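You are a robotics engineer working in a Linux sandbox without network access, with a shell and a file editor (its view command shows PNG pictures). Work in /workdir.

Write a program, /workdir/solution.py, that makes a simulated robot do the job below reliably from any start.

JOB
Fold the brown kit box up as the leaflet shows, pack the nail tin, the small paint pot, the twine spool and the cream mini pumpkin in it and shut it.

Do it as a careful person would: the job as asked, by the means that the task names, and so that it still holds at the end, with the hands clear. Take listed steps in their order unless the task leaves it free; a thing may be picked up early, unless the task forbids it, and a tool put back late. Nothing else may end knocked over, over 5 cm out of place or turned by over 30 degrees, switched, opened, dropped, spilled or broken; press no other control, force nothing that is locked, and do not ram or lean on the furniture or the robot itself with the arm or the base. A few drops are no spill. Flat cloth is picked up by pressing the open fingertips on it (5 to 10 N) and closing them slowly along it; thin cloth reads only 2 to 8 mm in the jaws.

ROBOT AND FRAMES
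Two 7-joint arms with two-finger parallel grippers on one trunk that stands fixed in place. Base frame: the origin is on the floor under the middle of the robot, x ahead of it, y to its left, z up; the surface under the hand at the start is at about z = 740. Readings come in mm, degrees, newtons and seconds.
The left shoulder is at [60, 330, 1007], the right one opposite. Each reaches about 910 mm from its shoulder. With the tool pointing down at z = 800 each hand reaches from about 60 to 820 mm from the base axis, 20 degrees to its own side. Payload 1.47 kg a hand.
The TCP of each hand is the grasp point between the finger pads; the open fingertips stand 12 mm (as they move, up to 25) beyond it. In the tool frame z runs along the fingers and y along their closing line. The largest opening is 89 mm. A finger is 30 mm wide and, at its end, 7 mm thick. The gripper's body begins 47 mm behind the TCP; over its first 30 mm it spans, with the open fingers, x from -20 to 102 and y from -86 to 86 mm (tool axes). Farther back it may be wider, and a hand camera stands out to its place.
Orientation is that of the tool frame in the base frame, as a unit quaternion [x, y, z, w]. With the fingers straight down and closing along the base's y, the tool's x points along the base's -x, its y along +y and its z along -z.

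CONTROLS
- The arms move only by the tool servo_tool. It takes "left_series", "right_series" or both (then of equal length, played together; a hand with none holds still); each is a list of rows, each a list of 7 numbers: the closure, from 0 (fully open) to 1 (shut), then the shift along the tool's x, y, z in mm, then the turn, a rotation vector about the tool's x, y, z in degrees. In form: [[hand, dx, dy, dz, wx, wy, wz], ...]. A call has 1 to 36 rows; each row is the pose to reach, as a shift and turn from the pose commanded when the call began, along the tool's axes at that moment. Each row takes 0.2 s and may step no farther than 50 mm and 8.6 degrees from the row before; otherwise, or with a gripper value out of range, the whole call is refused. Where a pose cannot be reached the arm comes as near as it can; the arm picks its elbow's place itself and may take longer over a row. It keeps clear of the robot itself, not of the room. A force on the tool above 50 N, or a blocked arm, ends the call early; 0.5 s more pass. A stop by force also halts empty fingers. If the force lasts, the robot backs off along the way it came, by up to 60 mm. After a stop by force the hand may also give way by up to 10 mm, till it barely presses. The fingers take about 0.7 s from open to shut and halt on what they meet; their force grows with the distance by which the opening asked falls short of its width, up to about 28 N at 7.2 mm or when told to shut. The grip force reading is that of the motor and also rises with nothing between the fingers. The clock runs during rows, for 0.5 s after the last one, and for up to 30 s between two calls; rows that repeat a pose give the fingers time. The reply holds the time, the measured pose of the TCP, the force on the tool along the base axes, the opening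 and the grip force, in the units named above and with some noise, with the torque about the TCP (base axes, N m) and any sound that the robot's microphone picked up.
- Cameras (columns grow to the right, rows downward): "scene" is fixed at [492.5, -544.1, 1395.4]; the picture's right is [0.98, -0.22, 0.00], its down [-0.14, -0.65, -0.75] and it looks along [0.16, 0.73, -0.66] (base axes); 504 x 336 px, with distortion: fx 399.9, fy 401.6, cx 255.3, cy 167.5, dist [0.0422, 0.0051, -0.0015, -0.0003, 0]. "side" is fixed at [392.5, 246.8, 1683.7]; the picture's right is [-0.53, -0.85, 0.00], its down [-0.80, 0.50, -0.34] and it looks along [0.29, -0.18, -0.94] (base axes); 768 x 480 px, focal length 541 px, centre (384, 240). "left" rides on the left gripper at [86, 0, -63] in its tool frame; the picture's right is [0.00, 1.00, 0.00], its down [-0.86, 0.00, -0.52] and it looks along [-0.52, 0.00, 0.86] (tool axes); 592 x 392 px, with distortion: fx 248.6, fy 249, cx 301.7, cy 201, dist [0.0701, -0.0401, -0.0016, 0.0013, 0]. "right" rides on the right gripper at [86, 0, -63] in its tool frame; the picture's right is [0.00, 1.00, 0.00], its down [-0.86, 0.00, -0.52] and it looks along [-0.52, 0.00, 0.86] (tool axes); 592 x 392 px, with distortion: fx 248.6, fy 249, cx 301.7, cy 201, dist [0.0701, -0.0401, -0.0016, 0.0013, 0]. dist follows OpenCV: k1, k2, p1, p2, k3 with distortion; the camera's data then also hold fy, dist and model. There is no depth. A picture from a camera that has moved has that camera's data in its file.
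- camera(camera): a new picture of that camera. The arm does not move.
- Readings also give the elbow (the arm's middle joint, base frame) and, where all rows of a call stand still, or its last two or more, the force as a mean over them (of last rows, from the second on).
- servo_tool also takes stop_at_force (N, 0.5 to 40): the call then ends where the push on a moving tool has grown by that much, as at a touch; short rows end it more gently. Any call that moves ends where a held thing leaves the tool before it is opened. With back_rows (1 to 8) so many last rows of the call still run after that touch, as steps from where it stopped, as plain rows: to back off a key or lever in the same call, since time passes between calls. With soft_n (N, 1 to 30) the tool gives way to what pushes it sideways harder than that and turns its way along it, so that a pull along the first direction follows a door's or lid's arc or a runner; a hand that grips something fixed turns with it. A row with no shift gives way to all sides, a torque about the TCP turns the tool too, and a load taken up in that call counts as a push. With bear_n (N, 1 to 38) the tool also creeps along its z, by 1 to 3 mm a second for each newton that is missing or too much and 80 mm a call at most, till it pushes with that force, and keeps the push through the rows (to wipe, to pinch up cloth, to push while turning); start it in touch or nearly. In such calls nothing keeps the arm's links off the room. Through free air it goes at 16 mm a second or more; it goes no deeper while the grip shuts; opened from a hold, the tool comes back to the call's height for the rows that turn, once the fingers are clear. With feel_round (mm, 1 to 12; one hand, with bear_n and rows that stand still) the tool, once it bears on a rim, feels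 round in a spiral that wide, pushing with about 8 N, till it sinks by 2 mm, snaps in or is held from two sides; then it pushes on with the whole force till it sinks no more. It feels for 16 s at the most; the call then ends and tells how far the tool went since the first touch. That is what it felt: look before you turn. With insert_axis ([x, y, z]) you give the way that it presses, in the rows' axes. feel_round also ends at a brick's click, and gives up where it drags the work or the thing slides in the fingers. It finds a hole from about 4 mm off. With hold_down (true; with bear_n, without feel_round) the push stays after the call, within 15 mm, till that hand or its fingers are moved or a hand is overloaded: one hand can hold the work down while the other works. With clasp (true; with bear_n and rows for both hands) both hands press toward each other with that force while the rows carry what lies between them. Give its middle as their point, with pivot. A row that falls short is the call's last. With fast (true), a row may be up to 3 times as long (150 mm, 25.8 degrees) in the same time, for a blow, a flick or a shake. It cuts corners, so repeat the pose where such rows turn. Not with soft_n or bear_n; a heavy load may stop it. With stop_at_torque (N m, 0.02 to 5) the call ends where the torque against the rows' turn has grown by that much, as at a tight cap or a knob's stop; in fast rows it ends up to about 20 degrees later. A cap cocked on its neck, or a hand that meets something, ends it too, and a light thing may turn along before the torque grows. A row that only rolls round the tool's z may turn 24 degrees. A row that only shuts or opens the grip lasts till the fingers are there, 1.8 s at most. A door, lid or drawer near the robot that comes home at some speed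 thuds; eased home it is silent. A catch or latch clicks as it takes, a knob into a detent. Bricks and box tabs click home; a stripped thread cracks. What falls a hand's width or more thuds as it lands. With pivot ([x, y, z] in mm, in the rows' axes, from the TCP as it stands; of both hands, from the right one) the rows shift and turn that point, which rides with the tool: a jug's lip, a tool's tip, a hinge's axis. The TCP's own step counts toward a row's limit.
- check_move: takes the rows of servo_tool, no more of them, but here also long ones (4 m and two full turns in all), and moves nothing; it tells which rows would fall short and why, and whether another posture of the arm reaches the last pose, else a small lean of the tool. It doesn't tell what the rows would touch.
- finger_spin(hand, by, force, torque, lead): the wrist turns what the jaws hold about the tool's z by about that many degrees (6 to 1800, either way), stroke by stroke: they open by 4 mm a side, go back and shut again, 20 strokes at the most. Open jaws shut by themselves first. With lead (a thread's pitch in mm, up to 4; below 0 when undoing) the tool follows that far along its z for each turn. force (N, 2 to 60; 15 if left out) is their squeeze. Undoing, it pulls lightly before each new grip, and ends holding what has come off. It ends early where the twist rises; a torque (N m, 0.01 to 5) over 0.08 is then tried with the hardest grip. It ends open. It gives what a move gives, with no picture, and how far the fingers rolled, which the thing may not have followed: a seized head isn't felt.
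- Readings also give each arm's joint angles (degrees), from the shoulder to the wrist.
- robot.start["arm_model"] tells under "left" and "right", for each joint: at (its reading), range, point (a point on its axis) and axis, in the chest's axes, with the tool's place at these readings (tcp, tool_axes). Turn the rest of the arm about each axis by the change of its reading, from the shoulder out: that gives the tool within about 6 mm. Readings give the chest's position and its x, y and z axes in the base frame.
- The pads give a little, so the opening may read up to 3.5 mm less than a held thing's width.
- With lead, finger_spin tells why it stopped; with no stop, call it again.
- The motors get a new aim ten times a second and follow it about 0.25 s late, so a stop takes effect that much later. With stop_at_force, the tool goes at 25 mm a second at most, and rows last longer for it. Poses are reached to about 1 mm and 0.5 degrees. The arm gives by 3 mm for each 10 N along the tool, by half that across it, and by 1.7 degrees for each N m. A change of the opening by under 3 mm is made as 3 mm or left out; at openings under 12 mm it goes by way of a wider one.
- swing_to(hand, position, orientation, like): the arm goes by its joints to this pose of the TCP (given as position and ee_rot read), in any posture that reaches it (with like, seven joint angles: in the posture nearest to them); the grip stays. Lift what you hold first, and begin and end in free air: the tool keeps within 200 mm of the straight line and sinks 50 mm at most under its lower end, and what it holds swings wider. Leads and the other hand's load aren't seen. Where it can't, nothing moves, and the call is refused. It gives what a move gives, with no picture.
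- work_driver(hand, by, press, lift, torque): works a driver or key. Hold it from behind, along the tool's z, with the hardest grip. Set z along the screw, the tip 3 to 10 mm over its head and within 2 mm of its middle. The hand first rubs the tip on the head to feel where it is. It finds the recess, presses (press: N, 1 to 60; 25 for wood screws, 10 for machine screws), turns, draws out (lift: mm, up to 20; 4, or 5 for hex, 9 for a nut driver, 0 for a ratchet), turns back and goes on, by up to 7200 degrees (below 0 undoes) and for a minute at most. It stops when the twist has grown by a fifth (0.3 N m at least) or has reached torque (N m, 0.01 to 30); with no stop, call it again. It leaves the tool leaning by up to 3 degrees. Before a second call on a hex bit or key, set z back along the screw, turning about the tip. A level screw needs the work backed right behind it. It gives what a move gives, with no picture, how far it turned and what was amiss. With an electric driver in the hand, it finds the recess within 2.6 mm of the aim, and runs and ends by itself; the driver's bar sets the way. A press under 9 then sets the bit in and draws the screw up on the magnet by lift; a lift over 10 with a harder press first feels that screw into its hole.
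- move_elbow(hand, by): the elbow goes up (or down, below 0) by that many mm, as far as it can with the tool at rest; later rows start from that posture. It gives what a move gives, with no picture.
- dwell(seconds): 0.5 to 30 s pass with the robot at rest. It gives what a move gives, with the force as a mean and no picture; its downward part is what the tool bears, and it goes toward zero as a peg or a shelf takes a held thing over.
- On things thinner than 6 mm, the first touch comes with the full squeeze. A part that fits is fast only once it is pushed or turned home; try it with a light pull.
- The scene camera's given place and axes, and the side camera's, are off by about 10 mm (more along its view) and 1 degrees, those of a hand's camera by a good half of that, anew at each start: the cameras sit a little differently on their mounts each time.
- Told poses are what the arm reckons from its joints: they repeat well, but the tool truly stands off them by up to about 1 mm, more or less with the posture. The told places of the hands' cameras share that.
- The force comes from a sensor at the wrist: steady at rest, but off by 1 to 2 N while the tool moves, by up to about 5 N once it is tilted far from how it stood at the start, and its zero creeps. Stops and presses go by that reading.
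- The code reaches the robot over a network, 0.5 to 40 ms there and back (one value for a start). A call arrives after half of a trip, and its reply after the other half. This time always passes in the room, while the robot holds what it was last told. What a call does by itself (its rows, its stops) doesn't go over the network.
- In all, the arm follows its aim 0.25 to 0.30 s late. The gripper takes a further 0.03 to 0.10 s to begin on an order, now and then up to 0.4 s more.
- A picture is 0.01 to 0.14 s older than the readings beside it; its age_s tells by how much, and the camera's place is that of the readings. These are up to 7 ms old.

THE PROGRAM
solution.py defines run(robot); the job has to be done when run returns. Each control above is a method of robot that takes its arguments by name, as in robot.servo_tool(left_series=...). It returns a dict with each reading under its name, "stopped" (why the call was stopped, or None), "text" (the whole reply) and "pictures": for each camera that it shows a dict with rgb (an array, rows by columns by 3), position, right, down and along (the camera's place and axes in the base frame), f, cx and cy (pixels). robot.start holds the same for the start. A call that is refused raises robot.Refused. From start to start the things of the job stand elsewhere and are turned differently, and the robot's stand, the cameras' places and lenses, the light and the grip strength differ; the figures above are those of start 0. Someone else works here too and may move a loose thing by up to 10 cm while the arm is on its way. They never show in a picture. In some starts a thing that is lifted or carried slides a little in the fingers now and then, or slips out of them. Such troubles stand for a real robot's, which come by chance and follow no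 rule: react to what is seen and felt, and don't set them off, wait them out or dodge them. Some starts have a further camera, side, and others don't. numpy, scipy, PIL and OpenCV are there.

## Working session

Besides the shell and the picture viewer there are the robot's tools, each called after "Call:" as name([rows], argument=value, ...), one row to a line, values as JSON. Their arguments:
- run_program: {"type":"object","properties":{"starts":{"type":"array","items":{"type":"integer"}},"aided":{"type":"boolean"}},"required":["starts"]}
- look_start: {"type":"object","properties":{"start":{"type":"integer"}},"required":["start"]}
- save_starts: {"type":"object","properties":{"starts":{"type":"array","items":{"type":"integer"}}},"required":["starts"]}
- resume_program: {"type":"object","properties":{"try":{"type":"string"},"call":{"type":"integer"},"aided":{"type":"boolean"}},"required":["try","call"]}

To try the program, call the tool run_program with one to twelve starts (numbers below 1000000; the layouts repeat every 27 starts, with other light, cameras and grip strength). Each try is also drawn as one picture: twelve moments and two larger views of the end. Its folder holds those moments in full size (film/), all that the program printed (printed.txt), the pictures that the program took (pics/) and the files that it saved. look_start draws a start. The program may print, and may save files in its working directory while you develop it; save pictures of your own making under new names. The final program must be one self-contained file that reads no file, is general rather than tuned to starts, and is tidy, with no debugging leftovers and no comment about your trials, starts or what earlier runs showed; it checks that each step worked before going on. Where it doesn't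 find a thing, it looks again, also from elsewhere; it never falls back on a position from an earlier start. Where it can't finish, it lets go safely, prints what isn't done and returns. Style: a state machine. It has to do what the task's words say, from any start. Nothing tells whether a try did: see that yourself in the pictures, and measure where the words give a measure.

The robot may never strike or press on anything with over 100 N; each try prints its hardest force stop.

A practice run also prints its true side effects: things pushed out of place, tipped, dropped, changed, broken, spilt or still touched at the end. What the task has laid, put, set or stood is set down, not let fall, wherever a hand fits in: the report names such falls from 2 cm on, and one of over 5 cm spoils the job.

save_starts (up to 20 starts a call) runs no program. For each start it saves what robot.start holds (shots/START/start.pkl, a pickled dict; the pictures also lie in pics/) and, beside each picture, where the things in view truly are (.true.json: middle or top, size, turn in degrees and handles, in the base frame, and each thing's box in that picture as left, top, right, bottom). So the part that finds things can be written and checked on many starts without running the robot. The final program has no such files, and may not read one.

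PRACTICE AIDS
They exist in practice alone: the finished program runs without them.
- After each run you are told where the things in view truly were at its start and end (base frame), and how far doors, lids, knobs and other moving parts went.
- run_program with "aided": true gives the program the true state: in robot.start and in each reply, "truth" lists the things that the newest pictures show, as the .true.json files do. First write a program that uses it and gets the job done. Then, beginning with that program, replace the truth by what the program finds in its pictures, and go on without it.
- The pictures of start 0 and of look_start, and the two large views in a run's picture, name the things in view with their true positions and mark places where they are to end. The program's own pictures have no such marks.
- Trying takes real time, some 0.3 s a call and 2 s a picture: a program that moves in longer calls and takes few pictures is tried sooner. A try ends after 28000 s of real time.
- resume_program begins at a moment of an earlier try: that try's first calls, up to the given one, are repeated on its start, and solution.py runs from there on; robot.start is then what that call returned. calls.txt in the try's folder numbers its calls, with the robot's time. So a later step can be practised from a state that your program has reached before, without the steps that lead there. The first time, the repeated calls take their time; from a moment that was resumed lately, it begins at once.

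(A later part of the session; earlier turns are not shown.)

Call:
run_program(starts=[64,65,66,67,68,69,70,71,72,73,74,75])

```text
start 64: the program ran to its end; ended at 722 s after 456 calls; force stops 0; side effects: none; picture: runs/065_start64/film.png
truly, at the start (base frame, mm): brown kit box middle [592.0, 137.0, 741.0], turned -178.0 degrees; nail tin middle [716.0, 389.0, 753.0], turned -177.0 degrees; brown kit box inside top [592.0, 135.0, 743.0], turned -178.0 degrees; small paint pot middle [806.0, 219.0, 757.0], turned -99.0 degrees; twine spool middle [792.0, -3.0, 757.0], turned -166.0 degrees; cream mini pumpkin middle [830.0, -107.0, 758.0], turned 157.0 degrees; brown kit box right front ear middle [478.0, 241.0, 741.0], turned to -0.0 degrees (shut 90.0, open 0.0); brown kit box inner wall middle [587.0, 297.0, 741.0], turned to 0.0 degrees (shut 90.0, open 0.0); brown kit box wall top middle [588.0, 270.0, 741.0], turned to -0.0 degrees (shut 90.0, open 0.0); brown kit box front wall middle [588.0, 243.0, 741.0], turned to -0.0 degrees (shut 90.0, open 0.0); brown kit box right side middle [481.0, 134.0, 741.0], turned to 0.0 degrees (shut 90.0, open 0.0); napkin holder middle [580.0, -455.0, 774.0], turned -90.0 degrees; brown kit box left front ear middle [699.0, 248.0, 741.0], turned to -0.0 degrees (shut 90.0, open 0.0); brown kit box right back ear middle [484.0, 29.0, 741.0], turned to 0.0 degrees (shut 90.0, open 0.0); brown kit box left side middle [702.0, 140.0, 741.0], turned to 0.0 degrees (shut 90.0, open 0.0); brown kit box back wall middle [595.0, 31.0, 741.0], turned to -0.0 degrees (shut 90.0, open 0.0)
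truly, at the end (base frame, mm): brown kit box middle [509.0, 66.0, 741.0], turned -180.0 degrees; nail tin middle [719.0, 387.0, 753.0], turned -178.0 degrees; brown kit box inside top [509.0, 64.0, 743.0], turned -180.0 degrees; small paint pot middle [471.0, 34.0, 763.0], turned -180.0 degrees; twine spool middle [547.0, 32.0, 765.0], turned -90.0 degrees; cream mini pumpkin middle [473.0, 85.0, 761.0], turned -127.0 degrees; brown kit box lid flap middle [510.0, -214.0, 795.0], turned to 79.3 degrees (shut 90.0, open 0.0); brown kit box right lid wing middle [422.0, -139.0, 781.0], turned to 71.4 degrees (shut 90.0, open 0.0); brown kit box lid middle [510.0, -138.0, 763.0], turned to -1.6 degrees (shut 90.0, open 0.0); napkin holder middle [580.0, -455.0, 774.0], turned -90.0 degrees; brown kit box left lid wing middle [598.0, -138.0, 781.0], turned to 71.6 degrees (shut 90.0, open 0.0); stake side middle [585.0, 650.0, 769.0], turned -90.0 degrees; wagon pumpkin middle [745.0, 680.0, 766.0], turned -90.0 degrees; brown kit box wall top middle [509.0, 144.0, 790.0], turned to 79.3 degrees (shut 90.0, open 0.0); kit box leaflet middle [974.0, 150.0, 873.0], turned -90.0 degrees; brown kit box front wall middle [509.0, 148.0, 766.0], turned to 89.5 degrees (shut 90.0, open 0.0)
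truly, parts that move: brown kit box right front ear turns from 90 (shut) to 0 (open) degrees: -0 at the start, -2.3 to 146.4 on the way, 89.6 at the end; brown kit box inner wall turns from 90 (shut) to 0 (open) degrees: 0 at the start, 0 to 110.8 on the way, 99.7 at the end; brown kit box wall top turns from 90 (shut) to 0 (open) degrees: -0 at the start, -0 to 81.6 on the way, 79.3 at the end; brown kit box front wall turns from 90 (shut) to 0 (open) degrees: -0 at the start, -0 to 90.2 on the way, 89.5 at the end; brown kit box right side turns from 90 (shut) to 0 (open) degrees: 0 at the start, 0 to 135.5 on the way, 88.8 at the end; brown kit box left front ear turns from 90 (shut) to 0 (open) degrees: -0 at the start, -1.4 to 145.9 on the way, 89.6 at the end; brown kit box right back ear turns from 90 (shut) to 0 (open) degrees: 0 at the start, -2.2 to 168.2 on the way, 95.7 at the end; brown kit box left side turns from 90 (shut) to 0 (open) degrees: 0 at the start, 0 to 135.5 on the way, 88.8 at the end
Trouble in place: stopped in row 13 (right hand): the held thing left the tool; the commanded pose is now the measured one
Trouble in place: stopped in row 5 (left hand): the held thing left the tool; the commanded pose is now the measured one
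Trouble in place: the nail tin touches too early
Trouble in place: the nail tin touches too early
Trouble in place: the nail tin touches too early
Trouble in place: the nail tin touches too early
Not done: packing, shutting the box. Not in the box: nail tin, twine spool.

start 65: the program ran to its end; ended at 599 s after 355 calls; force stops 0; side effects: none; picture: runs/065_start65/film.png
truly, at the start (base frame, mm): brown kit box middle [626.0, 138.0, 741.0], turned 176.0 degrees; nail tin middle [862.0, 126.0, 753.0], turned 128.0 degrees; brown kit box inside top [626.0, 137.0, 743.0], turned 176.0 degrees; small paint pot middle [818.0, -27.0, 757.0], turned 43.0 degrees; twine spool middle [838.0, -102.0, 757.0], turned 112.0 degrees; cream mini pumpkin middle [808.0, -196.0, 758.0], turned -117.0 degrees; brown kit box right lid wing middle [512.0, -64.0, 741.0], turned to 0.0 degrees (shut 90.0, open 0.0); brown kit box lid flap middle [606.0, -163.0, 741.0], turned to 0.0 degrees (shut 90.0, open 0.0); brown kit box lid middle [612.0, -68.0, 741.0], turned to 0.0 degrees (shut 90.0, open 0.0); brown kit box right back ear middle [509.0, 40.0, 741.0], turned to 0.0 degrees (shut 90.0, open 0.0); brown kit box right side middle [515.0, 145.0, 741.0], turned to 0.0 degrees (shut 90.0, open 0.0); brown kit box right front ear middle [522.0, 253.0, 741.0], turned to -0.0 degrees (shut 90.0, open 0.0); brown kit box back wall middle [619.0, 33.0, 741.0], turned to -0.0 degrees (shut 90.0, open 0.0); brown kit box left lid wing middle [712.0, -77.0, 741.0], turned to 0.0 degrees (shut 90.0, open 0.0); brown kit box front wall middle [633.0, 244.0, 741.0], turned to -0.0 degrees (shut 90.0, open 0.0); brown kit box wall top middle [634.0, 271.0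, 741.0], turned to -0.0 degrees (shut 90.0, open 0.0)
truly, at the end (base frame, mm): brown kit box inside top [511.0, 71.0, 743.0], turned 180.0 degrees; brown kit box wall top middle [511.0, 151.0, 790.0], turned to 82.0 degrees (shut 90.0, open 0.0); brown kit box front wall middle [511.0, 154.0, 766.0], turned to 89.5 degrees (shut 90.0, open 0.0); brown kit box inner wall middle [511.0, 147.0, 767.0], turned to 97.1 degrees (shut 90.0, open 0.0); brown kit box lid flap middle [511.0, 143.0, 767.0], turned to 88.9 degrees (shut 90.0, open 0.0); brown kit box lid middle [511.0, 67.0, 788.0], turned to 91.3 degrees (shut 90.0, open 0.0); brown kit box back wall middle [510.0, -9.0, 766.0], turned to 89.9 degrees (shut 90.0, open 0.0); brown kit box left lid wing middle [593.0, 70.0, 769.0], turned to 87.7 degrees (shut 90.0, open 0.0); brown kit box left side middle [597.0, 72.0, 766.0], turned to 89.3 degrees (shut 90.0, open 0.0); brown kit box right lid wing middle [428.0, 70.0, 769.0], turned to 87.7 degrees (shut 90.0, open 0.0); brown kit box right side middle [424.0, 73.0, 766.0], turned to 89.4 degrees (shut 90.0, open 0.0); stake side middle [635.0, 500.0, 769.0], turned -90.0 degrees; wheel rack middle [635.0, 530.0, 748.0], turned -90.0 degrees; large wheel middle [577.0, 560.0, 775.0], turned 180.0 degrees; small wheel middle [687.0, 560.0, 769.0], turned 0.0 degrees
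truly, parts that move: brown kit box right lid wing turns from 90 (shut) to 0 (open) degrees: 0 at the start, 0 to 126.3 on the way, 87.7 at the end; brown kit box lid flap turns from 90 (shut) to 0 (open) degrees: 0 at the start, 0 to 139.6 on the way, 88.9 at the end; brown kit box lid turns from 90 (shut) to 0 (open) degrees: 0 at the start, -1.3 to 91.3 on the way, 91.3 at the end; brown kit box right back ear turns from 90 (shut) to 0 (open) degrees: 0 at the start, -1.8 to 169.8 on the way, 89.7 at the end; brown kit box right side turns from 90 (shut) to 0 (open) degrees: 0 at the start, 0 to 135.3 on the way, 89.4 at the end; brown kit box right front ear turns from 90 (shut) to 0 (open) degrees: -0 at the start, -1.9 to 146 on the way, 89.6 at the end; brown kit box back wall turns from 90 (shut) to 0 (open) degrees: -0 at the start, -0.8 to 90.8 on the way, 89.9 at the end; brown kit box left lid wing turns from 90 (shut) to 0 (open) degrees: 0 at the start, 0 to 127 on the way, 87.7 at the end
The box is folded, packed and shut.

start 66: the program ran to its end; ended at 606 s after 352 calls; force stops 0; side effects: none; picture: runs/065_start66/film.png
truly, at the start (base frame, mm): brown kit box middle [594.0, -2.0, 741.0], turned 21.0 degrees; nail tin middle [836.0, 32.0, 753.0], turned -34.0 degrees; brown kit box inside top [594.0, 0.0, 743.0], turned 21.0 degrees; small paint pot middle [761.0, 181.0, 757.0], turned 152.0 degrees; twine spool middle [831.0, -187.0, 757.0], turned 125.0 degrees; cream mini pumpkin middle [738.0, -250.0, 758.0], turned -85.0 degrees; brown kit box right lid wing middle [613.0, 230.0, 741.0], turned to 0.0 degrees (shut 90.0, open 0.0); stake side middle [635.0, 400.0, 769.0], turned -90.0 degrees; brown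 kit box lid middle [521.0, 191.0, 741.0], turned to -0.0 degrees (shut 90.0, open 0.0); brown kit box right back ear middle [660.0, 136.0, 741.0], turned to 0.0 degrees (shut 90.0, open 0.0); brown kit box left front ear middle [529.0, -142.0, 741.0], turned to -0.0 degrees (shut 90.0, open 0.0); brown kit box lid flap middle [486.0, 281.0, 741.0], turned to 0.0 degrees (shut 90.0, open 0.0); brown kit box back wall middle [556.0, 97.0, 741.0], turned to -0.0 degrees (shut 90.0, open 0.0); brown kit box left side middle [491.0, -41.0, 741.0], turned to 0.0 degrees (shut 90.0, open 0.0); wheel rack middle [635.0, 430.0, 748.0], turned -90.0 degrees; large wheel middle [577.0, 460.0, 775.0], turned 180.0 degrees
truly, at the end (base frame, mm): brown kit box inside top [508.0, -66.0, 743.0], turned 1.0 degrees; brown kit box wall top middle [509.0, -146.0, 790.0], turned to 80.6 degrees (shut 90.0, open 0.0); brown kit box front wall middle [509.0, -150.0, 766.0], turned to 89.5 degrees (shut 90.0, open 0.0); brown kit box lid flap middle [509.0, -139.0, 768.0], turned to 90.4 degrees (shut 90.0, open 0.0); brown kit box inner wall middle [509.0, -142.0, 767.0], turned to 98.4 degrees (shut 90.0, open 0.0); brown kit box lid middle [508.0, -63.0, 789.0], turned to 90.0 degrees (shut 90.0, open 0.0); brown kit box back wall middle [506.0, 14.0, 766.0], turned to 90.7 degrees (shut 90.0, open 0.0); brown kit box right lid wing middle [590.0, -65.0, 770.0], turned to 87.7 degrees (shut 90.0, open 0.0); brown kit box right side middle [594.0, -66.0, 766.0], turned to 89.3 degrees (shut 90.0, open 0.0); brown kit box left lid wing middle [425.0, -68.0, 770.0], turned to 87.8 degrees (shut 90.0, open 0.0); brown kit box left side middle [421.0, -69.0, 766.0], turned to 89.9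 degrees (shut 90.0, open 0.0); stake side middle [635.0, 400.0, 769.0], turned -90.0 degrees; wheel rack middle [635.0, 430.0, 748.0], turned -90.0 degrees; large wheel middle [577.0, 460.0, 775.0], turned 180.0 degrees; small wheel middle [687.0, 460.0, 769.0], turned 0.0 degrees; wagon pumpkin middle [795.0, 430.0, 766.0], turned -90.0 degrees
truly, parts that move: brown kit box right lid wing turns from 90 (shut) to 0 (open) degrees: 0 at the start, 0 to 126.3 on the way, 87.7 at the end; brown kit box lid turns from 90 (shut) to 0 (open) degrees: -0 at the start, -1.3 to 90 on the way, 90 at the end; brown kit box right back ear turns from 90 (shut) to 0 (open) degrees: 0 at the start, -1.8 to 172 on the way, 99.8 at the end; brown kit box left front ear turns from 90 (shut) to 0 (open) degrees: -0 at the start, -2.6 to 146.6 on the way, 89.6 at the end; brown kit box lid flap turns from 90 (shut) to 0 (open) degrees: 0 at the start, 0 to 139.9 on the way, 90.4 at the end; brown kit box back wall turns from 90 (shut) to 0 (open) degrees: -0 at the start, -0.9 to 90.7 on the way, 90.7 at the end; brown kit box left side turns from 90 (shut) to 0 (open) degrees: 0 at the start, 0 to 135.7 on the way, 89.9 at the end; brown kit box left lid wing turns from 90 (shut) to 0 (open) degrees: 0 at the start, 0 to 126.9 on the way, 87.8 at the end
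The box is folded, packed and shut.

start 67: the program ran to its end; ended at 580 s after 352 calls; force stops 0; side effects: none; picture: runs/065_start67/film.png
truly, at the start (base frame, mm): brown kit box middle [554.0, 136.0, 741.0], turned 180.0 degrees; nail tin middle [755.0, 171.0, 753.0], turned 50.0 degrees; brown kit box inside top [554.0, 134.0, 743.0], turned 180.0 degrees; small paint pot middle [803.0, 68.0, 757.0], turned 93.0 degrees; twine spool middle [797.0, -6.0, 757.0], turned 161.0 degrees; cream mini pumpkin middle [825.0, -103.0, 758.0], turned -151.0 degrees; brown kit box right lid wing middle [453.0, -74.0, 741.0], turned to 0.0 degrees (shut 90.0, open 0.0); brown kit box lid middle [553.0, -70.0, 741.0], turned to 0.0 degrees (shut 90.0, open 0.0); brown kit box right back ear middle [443.0, 31.0, 741.0], turned to 0.0 degrees (shut 90.0, open 0.0); brown kit box lid flap middle [553.0, -166.0, 741.0], turned to 0.0 degrees (shut 90.0, open 0.0); brown kit box back wall middle [554.0, 30.0, 741.0], turned to -0.0 degrees (shut 90.0, open 0.0); brown kit box right front ear middle [443.0, 243.0, 741.0], turned to -0.0 degrees (shut 90.0, open 0.0); brown kit box left lid wing middle [654.0, -74.0, 741.0], turned to 0.0 degrees (shut 90.0, open 0.0); brown kit box right side middle [443.0, 136.0, 741.0], turned to 0.0 degrees (shut 90.0, open 0.0); brown kit box front wall middle [554.0, 242.0, 741.0], turned to -0.0 degrees (shut 90.0, open 0.0); brown kit box left back ear middle [664.0, 31.0, 741.0], turned to 0.0 degrees (shut 90.0, open 0.0)
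truly, at the end (base frame, mm): brown kit box inside top [509.0, 65.0, 743.0], turned 179.0 degrees; brown kit box wall top middle [510.0, 145.0, 790.0], turned to 82.0 degrees (shut 90.0, open 0.0); brown kit box front wall middle [510.0, 149.0, 766.0], turned to 89.5 degrees (shut 90.0, open 0.0); brown kit box inner wall middle [510.0, 141.0, 767.0], turned to 97.1 degrees (shut 90.0, open 0.0); brown kit box lid flap middle [510.0, 138.0, 767.0], turned to 90.2 degrees (shut 90.0, open 0.0); brown kit box lid middle [509.0, 62.0, 788.0], turned to 90.2 degrees (shut 90.0, open 0.0); brown kit box back wall middle [508.0, -15.0, 766.0], turned to 90.7 degrees (shut 90.0, open 0.0); brown kit box left lid wing middle [592.0, 64.0, 770.0], turned to 87.7 degrees (shut 90.0, open 0.0); brown kit box left side middle [596.0, 66.0, 766.0], turned to 89.3 degrees (shut 90.0, open 0.0); brown kit box right lid wing middle [426.0, 66.0, 770.0], turned to 87.8 degrees (shut 90.0, open 0.0); brown kit box right side middle [423.0, 68.0, 766.0], turned to 89.8 degrees (shut 90.0, open 0.0); stake side middle [585.0, 550.0, 769.0], turned -90.0 degrees; wheel rack middle [585.0, 580.0, 748.0], turned -90.0 degrees; kit box leaflet middle [973.0, 86.0, 873.0], turned -90.0 degrees; large wheel middle [527.0, 610.0, 775.0], turned 180.0 degrees
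truly, parts that move: brown kit box right lid wing turns from 90 (shut) to 0 (open) degrees: 0 at the start, -0.3 to 126.8 on the way, 87.8 at the end; brown kit box lid turns from 90 (shut) to 0 (open) degrees: 0 at the start, -1.6 to 90.2 on the way, 90.2 at the end; brown kit box right back ear turns from 90 (shut) to 0 (open) degrees: 0 at the start, -0.3 to 167.7 on the way, 95.8 at the end; brown kit box lid flap turns from 90 (shut) to 0 (open) degrees: 0 at the start, 0 to 140 on the way, 90.2 at the end; brown kit box back wall turns from 90 (shut) to 0 (open) degrees: -0 at the start, -0.8 to 90.7 on the way, 90.7 at the end; brown kit box right front ear turns from 90 (shut) to 0 (open) degrees: -0 at the start, -0.4 to 146.6 on the way, 89.6 at the end; brown kit box left lid wing turns from 90 (shut) to 0 (open) degrees: 0 at the start, 0 to 126.6 on the way, 87.7 at the end; brown kit box right side turns from 90 (shut) to 0 (open) degrees: 0 at the start, 0 to 134.3 on the way, 89.8 at the end
The box is folded, packed and shut.

start 68: the program ran to its end; ended at 628 s after 386 calls; force stops 0; side effects: none; picture: runs/065_start68/film.png
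truly, at the start (base frame, mm): brown kit box middle [577.0, 128.0, 741.0], turned 159.0 degrees; nail tin middle [814.0, 141.0, 753.0], turned -100.0 degrees; brown kit box inside top [576.0, 127.0, 743.0], turned 159.0 degrees; small paint pot middle [817.0, 226.0, 757.0], turned 43.0 degrees; twine spool middle [789.0, 30.0, 757.0], turned 63.0 degrees; cream mini pumpkin middle [696.0, -69.0, 758.0], turned 84.0 degrees; brown kit box lid flap middle [469.0, -154.0, 741.0], turned to 0.0 degrees (shut 90.0, open 0.0); brown kit box lid middle [503.0, -64.0, 741.0], turned to 0.0 degrees (shut 90.0, open 0.0); brown kit box right lid wing middle [408.0, -32.0, 741.0], turned to 0.0 degrees (shut 90.0, open 0.0); brown kit box left lid wing middle [596.0, -103.0, 741.0], turned to 0.0 degrees (shut 90.0, open 0.0); brown kit box right side middle [473.0, 168.0, 741.0], turned to 0.0 degrees (shut 90.0, open 0.0); brown kit box right front ear middle [512.0, 268.0, 741.0], turned to -0.0 degrees (shut 90.0, open 0.0); brown kit box back wall middle [539.0, 29.0, 741.0], turned to -0.0 degrees (shut 90.0, open 0.0); brown kit box right back ear middle [436.0, 69.0, 741.0], turned to 0.0 degrees (shut 90.0, open 0.0); brown kit box left back ear middle [642.0, -9.0, 741.0], turned to 0.0 degrees (shut 90.0, open 0.0); brown kit box front wall middle [614.0, 227.0, 741.0], turned to -0.0 degrees (shut 90.0, open 0.0)
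truly, at the end (base frame, mm): brown kit box inside top [508.0, 66.0, 743.0], turned 179.0 degrees; brown kit box wall top middle [510.0, 146.0, 790.0], turned to 79.8 degrees (shut 90.0, open 0.0); brown kit box front wall middle [510.0, 150.0, 766.0], turned to 89.5 degrees (shut 90.0, open 0.0); brown kit box inner wall middle [510.0, 142.0, 767.0], turned to 99.2 degrees (shut 90.0, open 0.0); brown kit box lid flap middle [510.0, 139.0, 767.0], turned to 90.0 degrees (shut 90.0, open 0.0); brown kit box lid middle [508.0, 63.0, 788.0], turned to 90.4 degrees (shut 90.0, open 0.0); brown kit box back wall middle [507.0, -14.0, 766.0], turned to 90.6 degrees (shut 90.0, open 0.0); brown kit box left lid wing middle [591.0, 65.0, 770.0], turned to 87.7 degrees (shut 90.0, open 0.0); brown kit box left side middle [595.0, 66.0, 766.0], turned to 89.3 degrees (shut 90.0, open 0.0); brown kit box right lid wing middle [426.0, 67.0, 770.0], turned to 87.8 degrees (shut 90.0, open 0.0); brown kit box right side middle [422.0, 69.0, 766.0], turned to 89.9 degrees (shut 90.0, open 0.0); stake side middle [585.0, 500.0, 769.0], turned -90.0 degrees; wheel rack middle [585.0, 530.0, 748.0], turned -90.0 degrees; large wheel middle [527.0, 560.0, 775.0], turned 180.0 degrees; small wheel middle [637.0, 560.0, 769.0], turned 0.0 degrees; wagon pumpkin middle [745.0, 530.0, 766.0], turned -90.0 degrees
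truly, parts that move: brown kit box lid flap turns from 90 (shut) to 0 (open) degrees: 0 at the start, 0 to 139.6 on the way, 90 at the end; brown kit box lid turns from 90 (shut) to 0 (open) degrees: 0 at the start, -2.4 to 90.4 on the way, 90.4 at the end; brown kit box right lid wing turns from 90 (shut) to 0 (open) degrees: 0 at the start, 0 to 126.4 on the way, 87.8 at the end; brown kit box left lid wing turns from 90 (shut) to 0 (open) degrees: 0 at the start, 0 to 126.3 on the way, 87.7 at the end; brown kit box right side turns from 90 (shut) to 0 (open) degrees: 0 at the start, 0 to 135.1 on the way, 89.9 at the end; brown kit box right front ear turns from 90 (shut) to 0 (open) degrees: -0 at the start, -1.6 to 146.2 on the way, 89.6 at the end; brown kit box back wall turns from 90 (shut) to 0 (open) degrees: -0 at the start, -0.7 to 90.7 on the way, 90.6 at the end; brown kit box right back ear turns from 90 (shut) to 0 (open) degrees: 0 at the start, -1.5 to 167.1 on the way, 95.8 at the end
Trouble in pick: stopped in row 9 (left hand): the held thing left the tool; the commanded pose is now the measured one
The box is folded, packed and shut.

start 69: the program ran to its end; ended at 587 s after 350 calls; force stops 0; side effects: none; picture: runs/065_start69/film.png
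truly, at the start (base frame, mm): brown kit box middle [544.0, 51.0, 741.0], turned 169.0 degrees; nail tin middle [733.0, 9.0, 753.0], turned -32.0 degrees; brown kit box inside top [544.0, 50.0, 743.0], turned 169.0 degrees; small paint pot middle [772.0, 210.0, 757.0], turned -19.0 degrees; twine spool middle [787.0, 92.0, 757.0], turned 103.0 degrees; cream mini pumpkin middle [818.0, -106.0, 758.0], turned 15.0 degrees; brown kit box right front ear middle [455.0, 177.0, 741.0], turned to -0.0 degrees (shut 90.0, open 0.0); brown kit box right lid wing middle [407.0, -136.0, 741.0], turned to 0.0 degrees (shut 90.0, open 0.0); brown kit box right back ear middle [416.0, -32.0, 741.0], turned to 0.0 degrees (shut 90.0, open 0.0); brown kit box right side middle [435.0, 72.0, 741.0], turned to 0.0 degrees (shut 90.0, open 0.0); brown kit box lid middle [506.0, -151.0, 741.0], turned to 0.0 degrees (shut 90.0, open 0.0); brown kit box wall top middle [569.0, 182.0, 741.0], turned to -0.0 degrees (shut 90.0, open 0.0); brown kit box inner wall middle [574.0, 209.0, 741.0], turned to 0.0 degrees (shut 90.0, open 0.0); brown kit box front wall middle [564.0, 155.0, 741.0], turned to -0.0 degrees (shut 90.0, open 0.0); brown kit box back wall middle [525.0, -53.0, 741.0], turned to -0.0 degrees (shut 90.0, open 0.0); brown kit box lid flap middle [488.0, -246.0, 741.0], turned to 0.0 degrees (shut 90.0, open 0.0)
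truly, at the end (base frame, mm): brown kit box inside top [509.0, 66.0, 743.0], turned -179.0 degrees; brown kit box wall top middle [508.0, 146.0, 790.0], turned to 81.2 degrees (shut 90.0, open 0.0); brown kit box lid flap middle [508.0, 139.0, 769.0], turned to 90.7 degrees (shut 90.0, open 0.0); brown kit box front wall middle [508.0, 150.0, 766.0], turned to 89.5 degrees (shut 90.0, open 0.0); brown kit box inner wall middle [508.0, 142.0, 767.0], turned to 97.9 degrees (shut 90.0, open 0.0); brown kit box lid middle [509.0, 63.0, 789.0], turned to 89.7 degrees (shut 90.0, open 0.0); brown kit box back wall middle [510.0, -14.0, 766.0], turned to 90.7 degrees (shut 90.0, open 0.0); brown kit box left lid wing middle [592.0, 67.0, 771.0], turned to 87.7 degrees (shut 90.0, open 0.0); brown kit box left side middle [596.0, 69.0, 766.0], turned to 89.2 degrees (shut 90.0, open 0.0); brown kit box right lid wing middle [427.0, 65.0, 771.0], turned to 87.8 degrees (shut 90.0, open 0.0); brown kit box right side middle [423.0, 67.0, 766.0], turned to 89.9 degrees (shut 90.0, open 0.0); stake side middle [585.0, 550.0, 769.0], turned -90.0 degrees; wheel rack middle [585.0, 580.0, 748.0], turned -90.0 degrees; kit box leaflet middle [975.0, 100.0, 873.0], turned -88.0 degrees; large wheel middle [527.0, 610.0, 775.0], turned 180.0 degrees
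truly, parts that move: brown kit box right front ear turns from 90 (shut) to 0 (open) degrees: -0 at the start, -0.3 to 146.1 on the way, 89.6 at the end; brown kit box right lid wing turns from 90 (shut) to 0 (open) degrees: 0 at the start, -0.1 to 126 on the way, 87.8 at the end; brown kit box right back ear turns from 90 (shut) to 0 (open) degrees: 0 at the start, 0 to 172 on the way, 99 at the end; brown kit box right side turns from 90 (shut) to 0 (open) degrees: 0 at the start, 0 to 130.6 on the way, 89.9 at the end; brown kit box lid turns from 90 (shut) to 0 (open) degrees: 0 at the start, -2.6 to 89.7 on the way, 89.7 at the end; brown kit box wall top turns from 90 (shut) to 0 (open) degrees: -0 at the start, -0 to 83.6 on the way, 81.2 at the end; brown kit box inner wall turns from 90 (shut) to 0 (open) degrees: 0 at the start, 0 to 111.4 on the way, 97.9 at the end; brown kit box front wall turns from 90 (shut) to 0 (open) degrees: -0 at the start, -0 to 90.3 on the way, 89.5 at the end
The box is folded, packed and shut.

start 70: the program ran to its end; ended at 600 s after 353 calls; force stops 0; side effects: none; picture: runs/065_start70/film.png
truly, at the start (base frame, mm): brown kit box middle [595.0, 48.0, 741.0], turned 20.0 degrees; nail tin middle [744.0, 214.0, 753.0], turned -7.0 degrees; brown kit box inside top [594.0, 50.0, 743.0], turned 20.0 degrees; small paint pot middle [813.0, -30.0, 757.0], turned -82.0 degrees; twine spool middle [806.0, 67.0, 757.0], turned -80.0 degrees; cream mini pumpkin middle [714.0, -199.0, 758.0], turned 131.0 degrees; brown kit box lid middle [525.0, 242.0, 741.0], turned to 0.0 degrees (shut 90.0, open 0.0); brown kit box lid flap middle [492.0, 332.0, 741.0], turned to 0.0 degrees (shut 90.0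, open 0.0); brown kit box left lid wing middle [429.0, 211.0, 741.0], turned to 0.0 degrees (shut 90.0, open 0.0); brown kit box right lid wing middle [618.0, 279.0, 741.0], turned to 0.0 degrees (shut 90.0, open 0.0); brown kit box back wall middle [559.0, 148.0, 741.0], turned to -0.0 degrees (shut 90.0, open 0.0); brown kit box left back ear middle [455.0, 109.0, 741.0], turned to 0.0 degrees (shut 90.0, open 0.0); brown kit box right back ear middle [663.0, 185.0, 741.0], turned to 0.0 degrees (shut 90.0, open 0.0); brown kit box left front ear middle [528.0, -90.0, 741.0], turned to -0.0 degrees (shut 90.0, open 0.0); brown kit box left side middle [491.0, 10.0, 741.0], turned to 0.0 degrees (shut 90.0, open 0.0); stake side middle [585.0, 550.0, 769.0], turned -90.0 degrees
truly, at the end (base frame, mm): brown kit box inside top [509.0, -68.0, 743.0], turned 1.0 degrees; brown kit box wall top middle [510.0, -148.0, 790.0], turned to 80.4 degrees (shut 90.0, open 0.0); brown kit box front wall middle [511.0, -152.0, 766.0], turned to 89.5 degrees (shut 90.0, open 0.0); brown kit box inner wall middle [510.0, -145.0, 767.0], turned to 98.7 degrees (shut 90.0, open 0.0); brown kit box lid flap middle [510.0, -141.0, 766.0], turned to 89.5 degrees (shut 90.0, open 0.0); brown kit box lid middle [509.0, -65.0, 787.0], turned to 90.9 degrees (shut 90.0, open 0.0); brown kit box back wall middle [507.0, 12.0, 766.0], turned to 90.6 degrees (shut 90.0, open 0.0); brown kit box right lid wing middle [591.0, -66.0, 769.0], turned to 87.8 degrees (shut 90.0, open 0.0); brown kit box right side middle [595.0, -68.0, 766.0], turned to 89.5 degrees (shut 90.0, open 0.0); brown kit box left lid wing middle [426.0, -70.0, 769.0], turned to 87.8 degrees (shut 90.0, open 0.0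); brown kit box left side middle [422.0, -72.0, 766.0], turned to 89.9 degrees (shut 90.0, open 0.0); napkin holder middle [580.0, -555.0, 774.0], turned -90.0 degrees; kit box leaflet middle [964.0, 3.0, 873.0], turned -88.0 degrees
truly, parts that move: brown kit box lid turns from 90 (shut) to 0 (open) degrees: 0 at the start, -1.4 to 90.9 on the way, 90.9 at the end; brown kit box lid flap turns from 90 (shut) to 0 (open) degrees: 0 at the start, 0 to 139.9 on the way, 89.5 at the end; brown kit box left lid wing turns from 90 (shut) to 0 (open) degrees: 0 at the start, 0 to 126.7 on the way, 87.8 at the end; brown kit box right lid wing turns from 90 (shut) to 0 (open) degrees: 0 at the start, 0 to 126.8 on the way, 87.8 at the end; brown kit box back wall turns from 90 (shut) to 0 (open) degrees: -0 at the start, -0.4 to 90.7 on the way, 90.6 at the end; brown kit box left back ear turns from 90 (shut) to 0 (open) degrees: 0 at the start, -1 to 164.1 on the way, 93.8 at the end; brown kit box right back ear turns from 90 (shut) to 0 (open) degrees: 0 at the start, -1.4 to 172 on the way, 98.5 at the end; brown kit box left front ear turns from 90 (shut) to 0 (open) degrees: -0 at the start, -1 to 146.5 on the way, 89.6 at the end
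The box is folded, packed and shut.

start 71: the program ran to its end; ended at 650 s after 416 calls; force stops 0; side effects: none; picture: runs/065_start71/film.png
truly, at the start (base frame, mm): brown kit box middle [598.0, 99.0, 741.0], turned 30.0 degrees; nail tin middle [773.0, 195.0, 753.0], turned 43.0 degrees; brown kit box inside top [597.0, 100.0, 743.0], turned 30.0 degrees; small paint pot middle [818.0, -23.0, 757.0], turned 129.0 degrees; twine spool middle [829.0, 51.0, 757.0], turned -26.0 degrees; cream mini pumpkin middle [810.0, -172.0, 758.0], turned -62.0 degrees; brown kit box lid middle [496.0, 278.0, 741.0], turned to -0.0 degrees (shut 90.0, open 0.0); brown kit box left lid wing middle [407.0, 230.0, 741.0], turned to 0.0 degrees (shut 90.0, open 0.0); brown kit box lid flap middle [448.0, 361.0, 741.0], turned to 0.0 degrees (shut 90.0, open 0.0); brown kit box back wall middle [545.0, 190.0, 741.0], turned to -0.0 degrees (shut 90.0, open 0.0); brown kit box left back ear middle [450.0, 135.0, 741.0], turned to 0.0 degrees (shut 90.0, open 0.0); brown kit box right lid wing middle [581.0, 330.0, 741.0], turned to 0.0 degrees (shut 90.0, open 0.0); brown kit box right back ear middle [642.0, 245.0, 741.0], turned to 0.0 degrees (shut 90.0, open 0.0); brown kit box left side middle [502.0, 44.0, 741.0], turned to 0.0 degrees (shut 90.0, open 0.0); brown kit box left front ear middle [555.0, -50.0, 741.0], turned to -0.0 degrees (shut 90.0, open 0.0); brown kit box right side middle [694.0, 153.0, 741.0], turned to -0.0 degrees (shut 90.0, open 0.0)
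truly, at the end (base frame, mm): brown kit box inside top [509.0, -68.0, 743.0], turned 1.0 degrees; brown kit box wall top middle [510.0, -148.0, 790.0], turned to 80.3 degrees (shut 90.0, open 0.0); brown kit box front wall middle [510.0, -151.0, 766.0], turned to 89.5 degrees (shut 90.0, open 0.0); brown kit box inner wall middle [510.0, -144.0, 767.0], turned to 98.7 degrees (shut 90.0, open 0.0); brown kit box lid flap middle [510.0, -141.0, 767.0], turned to 89.7 degrees (shut 90.0, open 0.0); brown kit box lid middle [509.0, -65.0, 788.0], turned to 90.7 degrees (shut 90.0, open 0.0); brown kit box back wall middle [508.0, 12.0, 766.0], turned to 90.5 degrees (shut 90.0, open 0.0); brown kit box right lid wing middle [592.0, -66.0, 769.0], turned to 87.7 degrees (shut 90.0, open 0.0); brown kit box right side middle [596.0, -68.0, 766.0], turned to 89.3 degrees (shut 90.0, open 0.0); brown kit box left lid wing middle [426.0, -69.0, 769.0], turned to 87.7 degrees (shut 90.0, open 0.0); brown kit box left side middle [422.0, -71.0, 766.0], turned to 89.3 degrees (shut 90.0, open 0.0); napkin holder middle [630.0, -555.0, 774.0], turned -90.0 degrees
truly, parts that move: brown kit box lid turns from 90 (shut) to 0 (open) degrees: -0 at the start, -1.6 to 90.7 on the way, 90.7 at the end; brown kit box left lid wing turns from 90 (shut) to 0 (open) degrees: 0 at the start, 0 to 126.4 on the way, 87.7 at the end; brown kit box lid flap turns from 90 (shut) to 0 (open) degrees: 0 at the start, 0 to 140 on the way, 89.7 at the end; brown kit box back wall turns from 90 (shut) to 0 (open) degrees: -0 at the start, -0.4 to 90.7 on the way, 90.5 at the end; brown kit box left back ear turns from 90 (shut) to 0 (open) degrees: 0 at the start, -1.2 to 166.7 on the way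, 92.2 at the end; brown kit box right lid wing turns from 90 (shut) to 0 (open) degrees: 0 at the start, 0 to 126.5 on the way, 87.7 at the end; brown kit box right back ear turns from 90 (shut) to 0 (open) degrees: 0 at the start, -1.2 to 171.3 on the way, 93.6 at the end; brown kit box left side turns from 90 (shut) to 0 (open) degrees: 0 at the start, 0 to 134.9 on the way, 89.3 at the end
Trouble in place: stopped in row 16 (left hand): the held thing left the tool; the commanded pose is now the measured one
Trouble in pick: the nail tin is no longer where it was
The box is folded, packed and shut.

start 72: the program ran to its end; ended at 606 s after 366 calls; force stops 0; side effects: none; picture: runs/065_start72/film.png
truly, at the start (base frame, mm): brown kit box middle [632.0, 261.0, 741.0], turned 179.0 degrees; nail tin middle [817.0, 202.0, 753.0], turned 19.0 degrees; brown kit box inside top [632.0, 259.0, 743.0], turned 179.0 degrees; small paint pot middle [811.0, 123.0, 757.0], turned -28.0 degrees; twine spool middle [846.0, 44.0, 757.0], turned 17.0 degrees; cream mini pumpkin middle [793.0, -105.0, 758.0], turned 58.0 degrees; brown kit box right side middle [521.0, 262.0, 741.0], turned to 0.0 degrees (shut 90.0, open 0.0); brown kit box right front ear middle [523.0, 370.0, 741.0], turned to -0.0 degrees (shut 90.0, open 0.0); brown kit box right lid wing middle [528.0, 53.0, 741.0], turned to 0.0 degrees (shut 90.0, open 0.0); brown kit box right back ear middle [520.0, 157.0, 741.0], turned to 0.0 degrees (shut 90.0, open 0.0); brown kit box front wall middle [633.0, 366.0, 741.0], turned to -0.0 degrees (shut 90.0, open 0.0); brown kit box lid flap middle [627.0, -42.0, 741.0], turned to 0.0 degrees (shut 90.0, open 0.0); brown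 kit box wall top middle [634.0, 394.0, 741.0], turned to -0.0 degrees (shut 90.0, open 0.0); brown kit box inner wall middle [634.0, 421.0, 741.0], turned to 0.0 degrees (shut 90.0, open 0.0); brown kit box lid middle [629.0, 54.0, 741.0], turned to 0.0 degrees (shut 90.0, open 0.0); brown kit box back wall middle [630.0, 155.0, 741.0], turned to -0.0 degrees (shut 90.0, open 0.0)
truly, at the end (base frame, mm): brown kit box inside top [509.0, 64.0, 743.0], turned 180.0 degrees; brown kit box wall top middle [509.0, 145.0, 790.0], turned to 82.1 degrees (shut 90.0, open 0.0); brown kit box front wall middle [509.0, 148.0, 766.0], turned to 89.5 degrees (shut 90.0, open 0.0); brown kit box inner wall middle [509.0, 141.0, 767.0], turned to 96.9 degrees (shut 90.0, open 0.0); brown kit box lid flap middle [509.0, 138.0, 766.0], turned to 89.7 degrees (shut 90.0, open 0.0); brown kit box lid middle [509.0, 62.0, 788.0], turned to 90.7 degrees (shut 90.0, open 0.0); brown kit box back wall middle [508.0, -15.0, 766.0], turned to 90.7 degrees (shut 90.0, open 0.0); brown kit box left lid wing middle [591.0, 64.0, 769.0], turned to 87.7 degrees (shut 90.0, open 0.0); brown kit box left side middle [595.0, 66.0, 766.0], turned to 89.4 degrees (shut 90.0, open 0.0); brown kit box right lid wing middle [426.0, 65.0, 769.0], turned to 87.8 degrees (shut 90.0, open 0.0); brown kit box right side middle [422.0, 67.0, 766.0], turned to 90.0 degrees (shut 90.0, open 0.0); napkin holder middle [630.0, -505.0, 774.0], turned -90.0 degrees; stake side middle [635.0, 600.0, 769.0], turned -90.0 degrees
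truly, parts that move: brown kit box right side turns from 90 (shut) to 0 (open) degrees: 0 at the start, 0 to 132.4 on the way, 90 at the end; brown kit box right front ear turns from 90 (shut) to 0 (open) degrees: -0 at the start, -0 to 146.8 on the way, 89.6 at the end; brown kit box right lid wing turns from 90 (shut) to 0 (open) degrees: 0 at the start, -0.8 to 126.9 on the way, 87.8 at the end; brown kit box right back ear turns from 90 (shut) to 0 (open) degrees: 0 at the start, 0 to 172 on the way, 99.2 at the end; brown kit box front wall turns from 90 (shut) to 0 (open) degrees: -0 at the start, -0 to 90.4 on the way, 89.5 at the end; brown kit box lid flap turns from 90 (shut) to 0 (open) degrees: 0 at the start, 0 to 139.7 on the way, 89.7 at the end; brown kit box wall top turns from 90 (shut) to 0 (open) degrees: -0 at the start, -0 to 84.2 on the way, 82.1 at the end; brown kit box inner wall turns from 90 (shut) to 0 (open) degrees: 0 at the start, 0 to 111.2 on the way, 96.9 at the end
The box is folded, packed and shut.

start 73: the program ran to its end; ended at 602 s after 360 calls; force stops 0; side effects: none; picture: runs/065_start73/film.png
truly, at the start (base frame, mm): brown kit box middle [578.0, -30.0, 741.0], turned 148.0 degrees; nail tin middle [730.0, 176.0, 753.0], turned 16.0 degrees; brown kit box inside top [577.0, -31.0, 743.0], turned 148.0 degrees; small paint pot middle [839.0, -61.0, 757.0], turned 29.0 degrees; twine spool middle [744.0, -298.0, 757.0], turned -124.0 degrees; cream mini pumpkin middle [699.0, -218.0, 758.0], turned 144.0 degrees; brown kit box right side middle [485.0, 29.0, 741.0], turned to 0.0 degrees (shut 90.0, open 0.0); brown kit box right front ear middle [542.0, 120.0, 741.0], turned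 to -0.0 degrees (shut 90.0, open 0.0); brown kit box left lid wing middle [551.0, -260.0, 741.0], turned to 0.0 degrees (shut 90.0, open 0.0); brown kit box right back ear middle [428.0, -60.0, 741.0], turned to 0.0 degrees (shut 90.0, open 0.0); brown kit box lid flap middle [416.0, -285.0, 741.0], turned to 0.0 degrees (shut 90.0, open 0.0); brown kit box lid middle [468.0, -204.0, 741.0], turned to 0.0 degrees (shut 90.0, open 0.0); brown kit box front wall middle [635.0, 60.0, 741.0], turned to -0.0 degrees (shut 90.0, open 0.0); brown kit box wall top middle [649.0, 83.0, 741.0], turned to -0.0 degrees (shut 90.0, open 0.0); brown kit box left back ear middle [615.0, -178.0, 741.0], turned to 0.0 degrees (shut 90.0, open 0.0); brown kit box inner wall middle [664.0, 105.0, 741.0], turned to 0.0 degrees (shut 90.0, open 0.0)
truly, at the end (base frame, mm): brown kit box inside top [510.0, 72.0, 743.0], turned -180.0 degrees; brown kit box wall top middle [509.0, 152.0, 790.0], turned to 81.6 degrees (shut 90.0, open 0.0); brown kit box lid flap middle [509.0, 145.0, 769.0], turned to 90.6 degrees (shut 90.0, open 0.0); brown kit box front wall middle [509.0, 155.0, 766.0], turned to 89.5 degrees (shut 90.0, open 0.0); brown kit box inner wall middle [509.0, 148.0, 767.0], turned to 97.4 degrees (shut 90.0, open 0.0); brown kit box lid middle [510.0, 69.0, 789.0], turned to 89.8 degrees (shut 90.0, open 0.0); brown kit box back wall middle [511.0, -8.0, 766.0], turned to 90.6 degrees (shut 90.0, open 0.0); brown kit box left lid wing middle [593.0, 72.0, 771.0], turned to 87.7 degrees (shut 90.0, open 0.0); brown kit box left side middle [597.0, 74.0, 766.0], turned to 89.2 degrees (shut 90.0, open 0.0); brown kit box right lid wing middle [427.0, 71.0, 771.0], turned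 to 87.8 degrees (shut 90.0, open 0.0); brown kit box right side middle [423.0, 73.0, 766.0], turned to 89.7 degrees (shut 90.0, open 0.0); stake side middle [585.0, 450.0, 769.0], turned -90.0 degrees; wheel rack middle [585.0, 480.0, 748.0], turned -90.0 degrees; large wheel middle [527.0, 510.0, 775.0], turned 180.0 degrees; small wheel middle [637.0, 510.0, 769.0], turned 0.0 degrees; wagon pumpkin middle [745.0, 480.0, 766.0], turned -90.0 degrees
truly, parts that move: brown kit box right side turns from 90 (shut) to 0 (open) degrees: 0 at the start, 0 to 136.2 on the way, 89.7 at the end; brown kit box right front ear turns from 90 (shut) to 0 (open) degrees: -0 at the start, -3.5 to 146.2 on the way, 89.6 at the end; brown kit box left lid wing turns from 90 (shut) to 0 (open) degrees: 0 at the start, 0 to 126.4 on the way, 87.7 at the end; brown kit box right back ear turns from 90 (shut) to 0 (open) degrees: 0 at the start, -3.5 to 166.9 on the way, 94.5 at the end; brown kit box lid flap turns from 90 (shut) to 0 (open) degrees: 0 at the start, 0 to 139.9 on the way, 90.6 at the end; brown kit box lid turns from 90 (shut) to 0 (open) degrees: 0 at the start, -1.8 to 89.8 on the way, 89.8 at the end; brown kit box front wall turns from 90 (shut) to 0 (open) degrees: -0 at the start, -0 to 90.4 on the way, 89.5 at the end; brown kit box wall top turns from 90 (shut) to 0 (open) degrees: -0 at the start, -0 to 83.7 on the way, 81.6 at the end
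The box is folded, packed and shut.

start 74: the program ran to its end; ended at 598 s after 365 calls; force stops 0; side effects: none; picture: runs/065_start74/film.png
truly, at the start (base frame, mm): brown kit box middle [542.0, 124.0, 741.0], turned 151.0 degrees; nail tin middle [759.0, 126.0, 753.0], turned -96.0 degrees; brown kit box inside top [541.0, 123.0, 743.0], turned 151.0 degrees; small paint pot middle [694.0, -68.0, 757.0], turned -116.0 degrees; twine spool middle [782.0, 38.0, 757.0], turned -91.0 degrees; cream mini pumpkin middle [744.0, 324.0, 758.0], turned -60.0 degrees; brown kit box lid middle [440.0, -55.0, 741.0], turned to -0.0 degrees (shut 90.0, open 0.0); brown kit box right front ear middle [498.0, 272.0, 741.0], turned to -0.0 degrees (shut 90.0, open 0.0); brown kit box inner wall middle [620.0, 264.0, 741.0], turned to -0.0 degrees (shut 90.0, open 0.0); brown kit box left lid wing middle [526.0, -107.0, 741.0], turned to 0.0 degrees (shut 90.0, open 0.0); brown kit box wall top middle [607.0, 240.0, 741.0], turned to -0.0 degrees (shut 90.0, open 0.0); brown kit box lid flap middle [393.0, -139.0, 741.0], turned to 0.0 degrees (shut 90.0, open 0.0); brown kit box back wall middle [490.0, 32.0, 741.0], turned to -0.0 degrees (shut 90.0, open 0.0); brown kit box front wall middle [593.0, 216.0, 741.0], turned to -0.0 degrees (shut 90.0, open 0.0); brown kit box right lid wing middle [351.0, -9.0, 741.0], turned to 0.0 degrees (shut 90.0, open 0.0); brown kit box left back ear middle [586.0, -22.0, 741.0], turned to 0.0 degrees (shut 90.0, open 0.0)
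truly, at the end (base frame, mm): brown kit box inside top [508.0, 67.0, 743.0], turned 179.0 degrees; brown kit box wall top middle [509.0, 147.0, 790.0], turned to 80.6 degrees (shut 90.0, open 0.0); brown kit box front wall middle [509.0, 150.0, 766.0], turned to 89.5 degrees (shut 90.0, open 0.0); brown kit box inner wall middle [509.0, 143.0, 767.0], turned to 98.4 degrees (shut 90.0, open 0.0); brown kit box lid flap middle [509.0, 140.0, 768.0], turned to 90.3 degrees (shut 90.0, open 0.0); brown kit box lid middle [508.0, 64.0, 788.0], turned to 90.1 degrees (shut 90.0, open 0.0); brown kit box back wall middle [507.0, -13.0, 766.0], turned to 90.7 degrees (shut 90.0, open 0.0); brown kit box left lid wing middle [591.0, 65.0, 770.0], turned to 87.7 degrees (shut 90.0, open 0.0); brown kit box left side middle [595.0, 67.0, 766.0], turned to 89.3 degrees (shut 90.0, open 0.0); brown kit box right lid wing middle [425.0, 68.0, 770.0], turned to 87.8 degrees (shut 90.0, open 0.0); brown kit box right side middle [421.0, 70.0, 766.0], turned to 90.0 degrees (shut 90.0, open 0.0); napkin holder middle [580.0, -505.0, 774.0], turned -90.0 degrees; kit box leaflet middle [974.0, 100.0, 873.0], turned -90.0 degrees; stake side middle [585.0, 600.0, 769.0], turned -90.0 degrees
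truly, parts that move: brown kit box lid turns from 90 (shut) to 0 (open) degrees: -0 at the start, -3.5 to 90.1 on the way, 90.1 at the end; brown kit box right front ear turns from 90 (shut) to 0 (open) degrees: -0 at the start, -1.9 to 146.1 on the way, 89.6 at the end; brown kit box inner wall turns from 90 (shut) to 0 (open) degrees: -0 at the start, -0 to 111.3 on the way, 98.4 at the end; brown kit box left lid wing turns from 90 (shut) to 0 (open) degrees: 0 at the start, 0 to 126.3 on the way, 87.7 at the end; brown kit box wall top turns from 90 (shut) to 0 (open) degrees: -0 at the start, -0 to 82.8 on the way, 80.6 at the end; brown kit box lid flap turns from 90 (shut) to 0 (open) degrees: 0 at the start, 0 to 139.6 on the way, 90.3 at the end; brown kit box back wall turns from 90 (shut) to 0 (open) degrees: -0 at the start, -0.4 to 90.8 on the way, 90.7 at the end; brown kit box front wall turns from 90 (shut) to 0 (open) degrees: -0 at the start, -0 to 90.5 on the way, 89.5 at the end
The box is folded, packed and shut.

start 75: the program ran to its end; ended at 628 s after 381 calls; force stops 0; side effects: none; picture: runs/065_start75/film.png
truly, at the start (base frame, mm): brown kit box middle [594.0, 58.0, 741.0], turned 21.0 degrees; nail tin middle [868.0, 193.0, 753.0], turned -151.0 degrees; brown kit box inside top [593.0, 60.0, 743.0], turned 21.0 degrees; small paint pot middle [793.0, 215.0, 757.0], turned 160.0 degrees; twine spool middle [758.0, 141.0, 757.0], turned -162.0 degrees; cream mini pumpkin middle [819.0, 0.0, 758.0], turned -137.0 degrees; brown kit box right lid wing middle [613.0, 289.0, 741.0], turned to 0.0 degrees (shut 90.0, open 0.0); brown kit box lid middle [520.0, 251.0, 741.0], turned to -0.0 degrees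 (shut 90.0, open 0.0); brown kit box lid flap middle [486.0, 340.0, 741.0], turned to 0.0 degrees (shut 90.0, open 0.0); brown kit box right back ear middle [660.0, 196.0, 741.0], turned to 0.0 degrees (shut 90.0, open 0.0); brown kit box back wall middle [556.0, 157.0, 741.0], turned to -0.0 degrees (shut 90.0, open 0.0); brown kit box left lid wing middle [425.0, 218.0, 741.0], turned to 0.0 degrees (shut 90.0, open 0.0); brown kit box left front ear middle [529.0, -82.0, 741.0], turned to -0.0 degrees (shut 90.0, open 0.0); stake side middle [635.0, 550.0, 769.0], turned -90.0 degrees; brown kit box left side middle [491.0, 18.0, 741.0], turned to 0.0 degrees (shut 90.0, open 0.0); brown kit box left back ear middle [453.0, 117.0, 741.0], turned to 0.0 degrees (shut 90.0, open 0.0)
truly, at the end (base frame, mm): brown kit box middle [509.0, -69.0, 741.0], turned 0.0 degrees; brown kit box inside top [509.0, -67.0, 743.0], turned 0.0 degrees; brown kit box wall top middle [508.0, -147.0, 790.0], turned to 78.8 degrees (shut 90.0, open 0.0); brown kit box front wall middle [508.0, -151.0, 766.0], turned to 89.5 degrees (shut 90.0, open 0.0); brown kit box lid flap middle [508.0, -140.0, 768.0], turned to 89.6 degrees (shut 90.0, open 0.0); brown kit box inner wall middle [508.0, -143.0, 767.0], turned to 100.1 degrees (shut 90.0, open 0.0); brown kit box lid middle [509.0, -64.0, 789.0], turned to 90.6 degrees (shut 90.0, open 0.0); brown kit box back wall middle [509.0, 13.0, 766.0], turned to 89.9 degrees (shut 90.0, open 0.0); brown kit box right lid wing middle [592.0, -67.0, 770.0], turned to 87.7 degrees (shut 90.0, open 0.0); brown kit box right side middle [596.0, -69.0, 766.0], turned to 89.2 degrees (shut 90.0, open 0.0); brown kit box left lid wing middle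 [426.0, -66.0, 770.0], turned to 87.8 degrees (shut 90.0, open 0.0); brown kit box left side middle [422.0, -68.0, 766.0], turned to 89.7 degrees (shut 90.0, open 0.0); napkin holder middle [630.0, -555.0, 774.0], turned -90.0 degrees
truly, parts that move: brown kit box right lid wing turns from 90 (shut) to 0 (open) degrees: 0 at the start, 0 to 126.4 on the way, 87.7 at the end; brown kit box lid turns from 90 (shut) to 0 (open) degrees: -0 at the start, -2.2 to 90.6 on the way, 90.6 at the end; brown kit box lid flap turns from 90 (shut) to 0 (open) degrees: 0 at the start, 0 to 139.8 on the way, 89.6 at the end; brown kit box right back ear turns from 90 (shut) to 0 (open) degrees: 0 at the start, -2.8 to 164.9 on the way, 95.2 at the end; brown kit box back wall turns from 90 (shut) to 0 (open) degrees: -0 at the start, -0.2 to 90.7 on the way, 89.9 at the end; brown kit box left lid wing turns from 90 (shut) to 0 (open) degrees: 0 at the start, -0.1 to 126.3 on the way, 87.8 at the end; brown kit box left front ear turns from 90 (shut) to 0 (open) degrees: -0 at the start, -0 to 146.2 on the way, 89.6 at the end; brown kit box left side turns from 90 (shut) to 0 (open) degrees: 0 at the start, 0 to 133.8 on the way, 89.7 at the end
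Trouble in place: stopped in row 17 (left hand): the held thing left the tool; the commanded pose is now the measured one
The box is folded, packed and shut.
```

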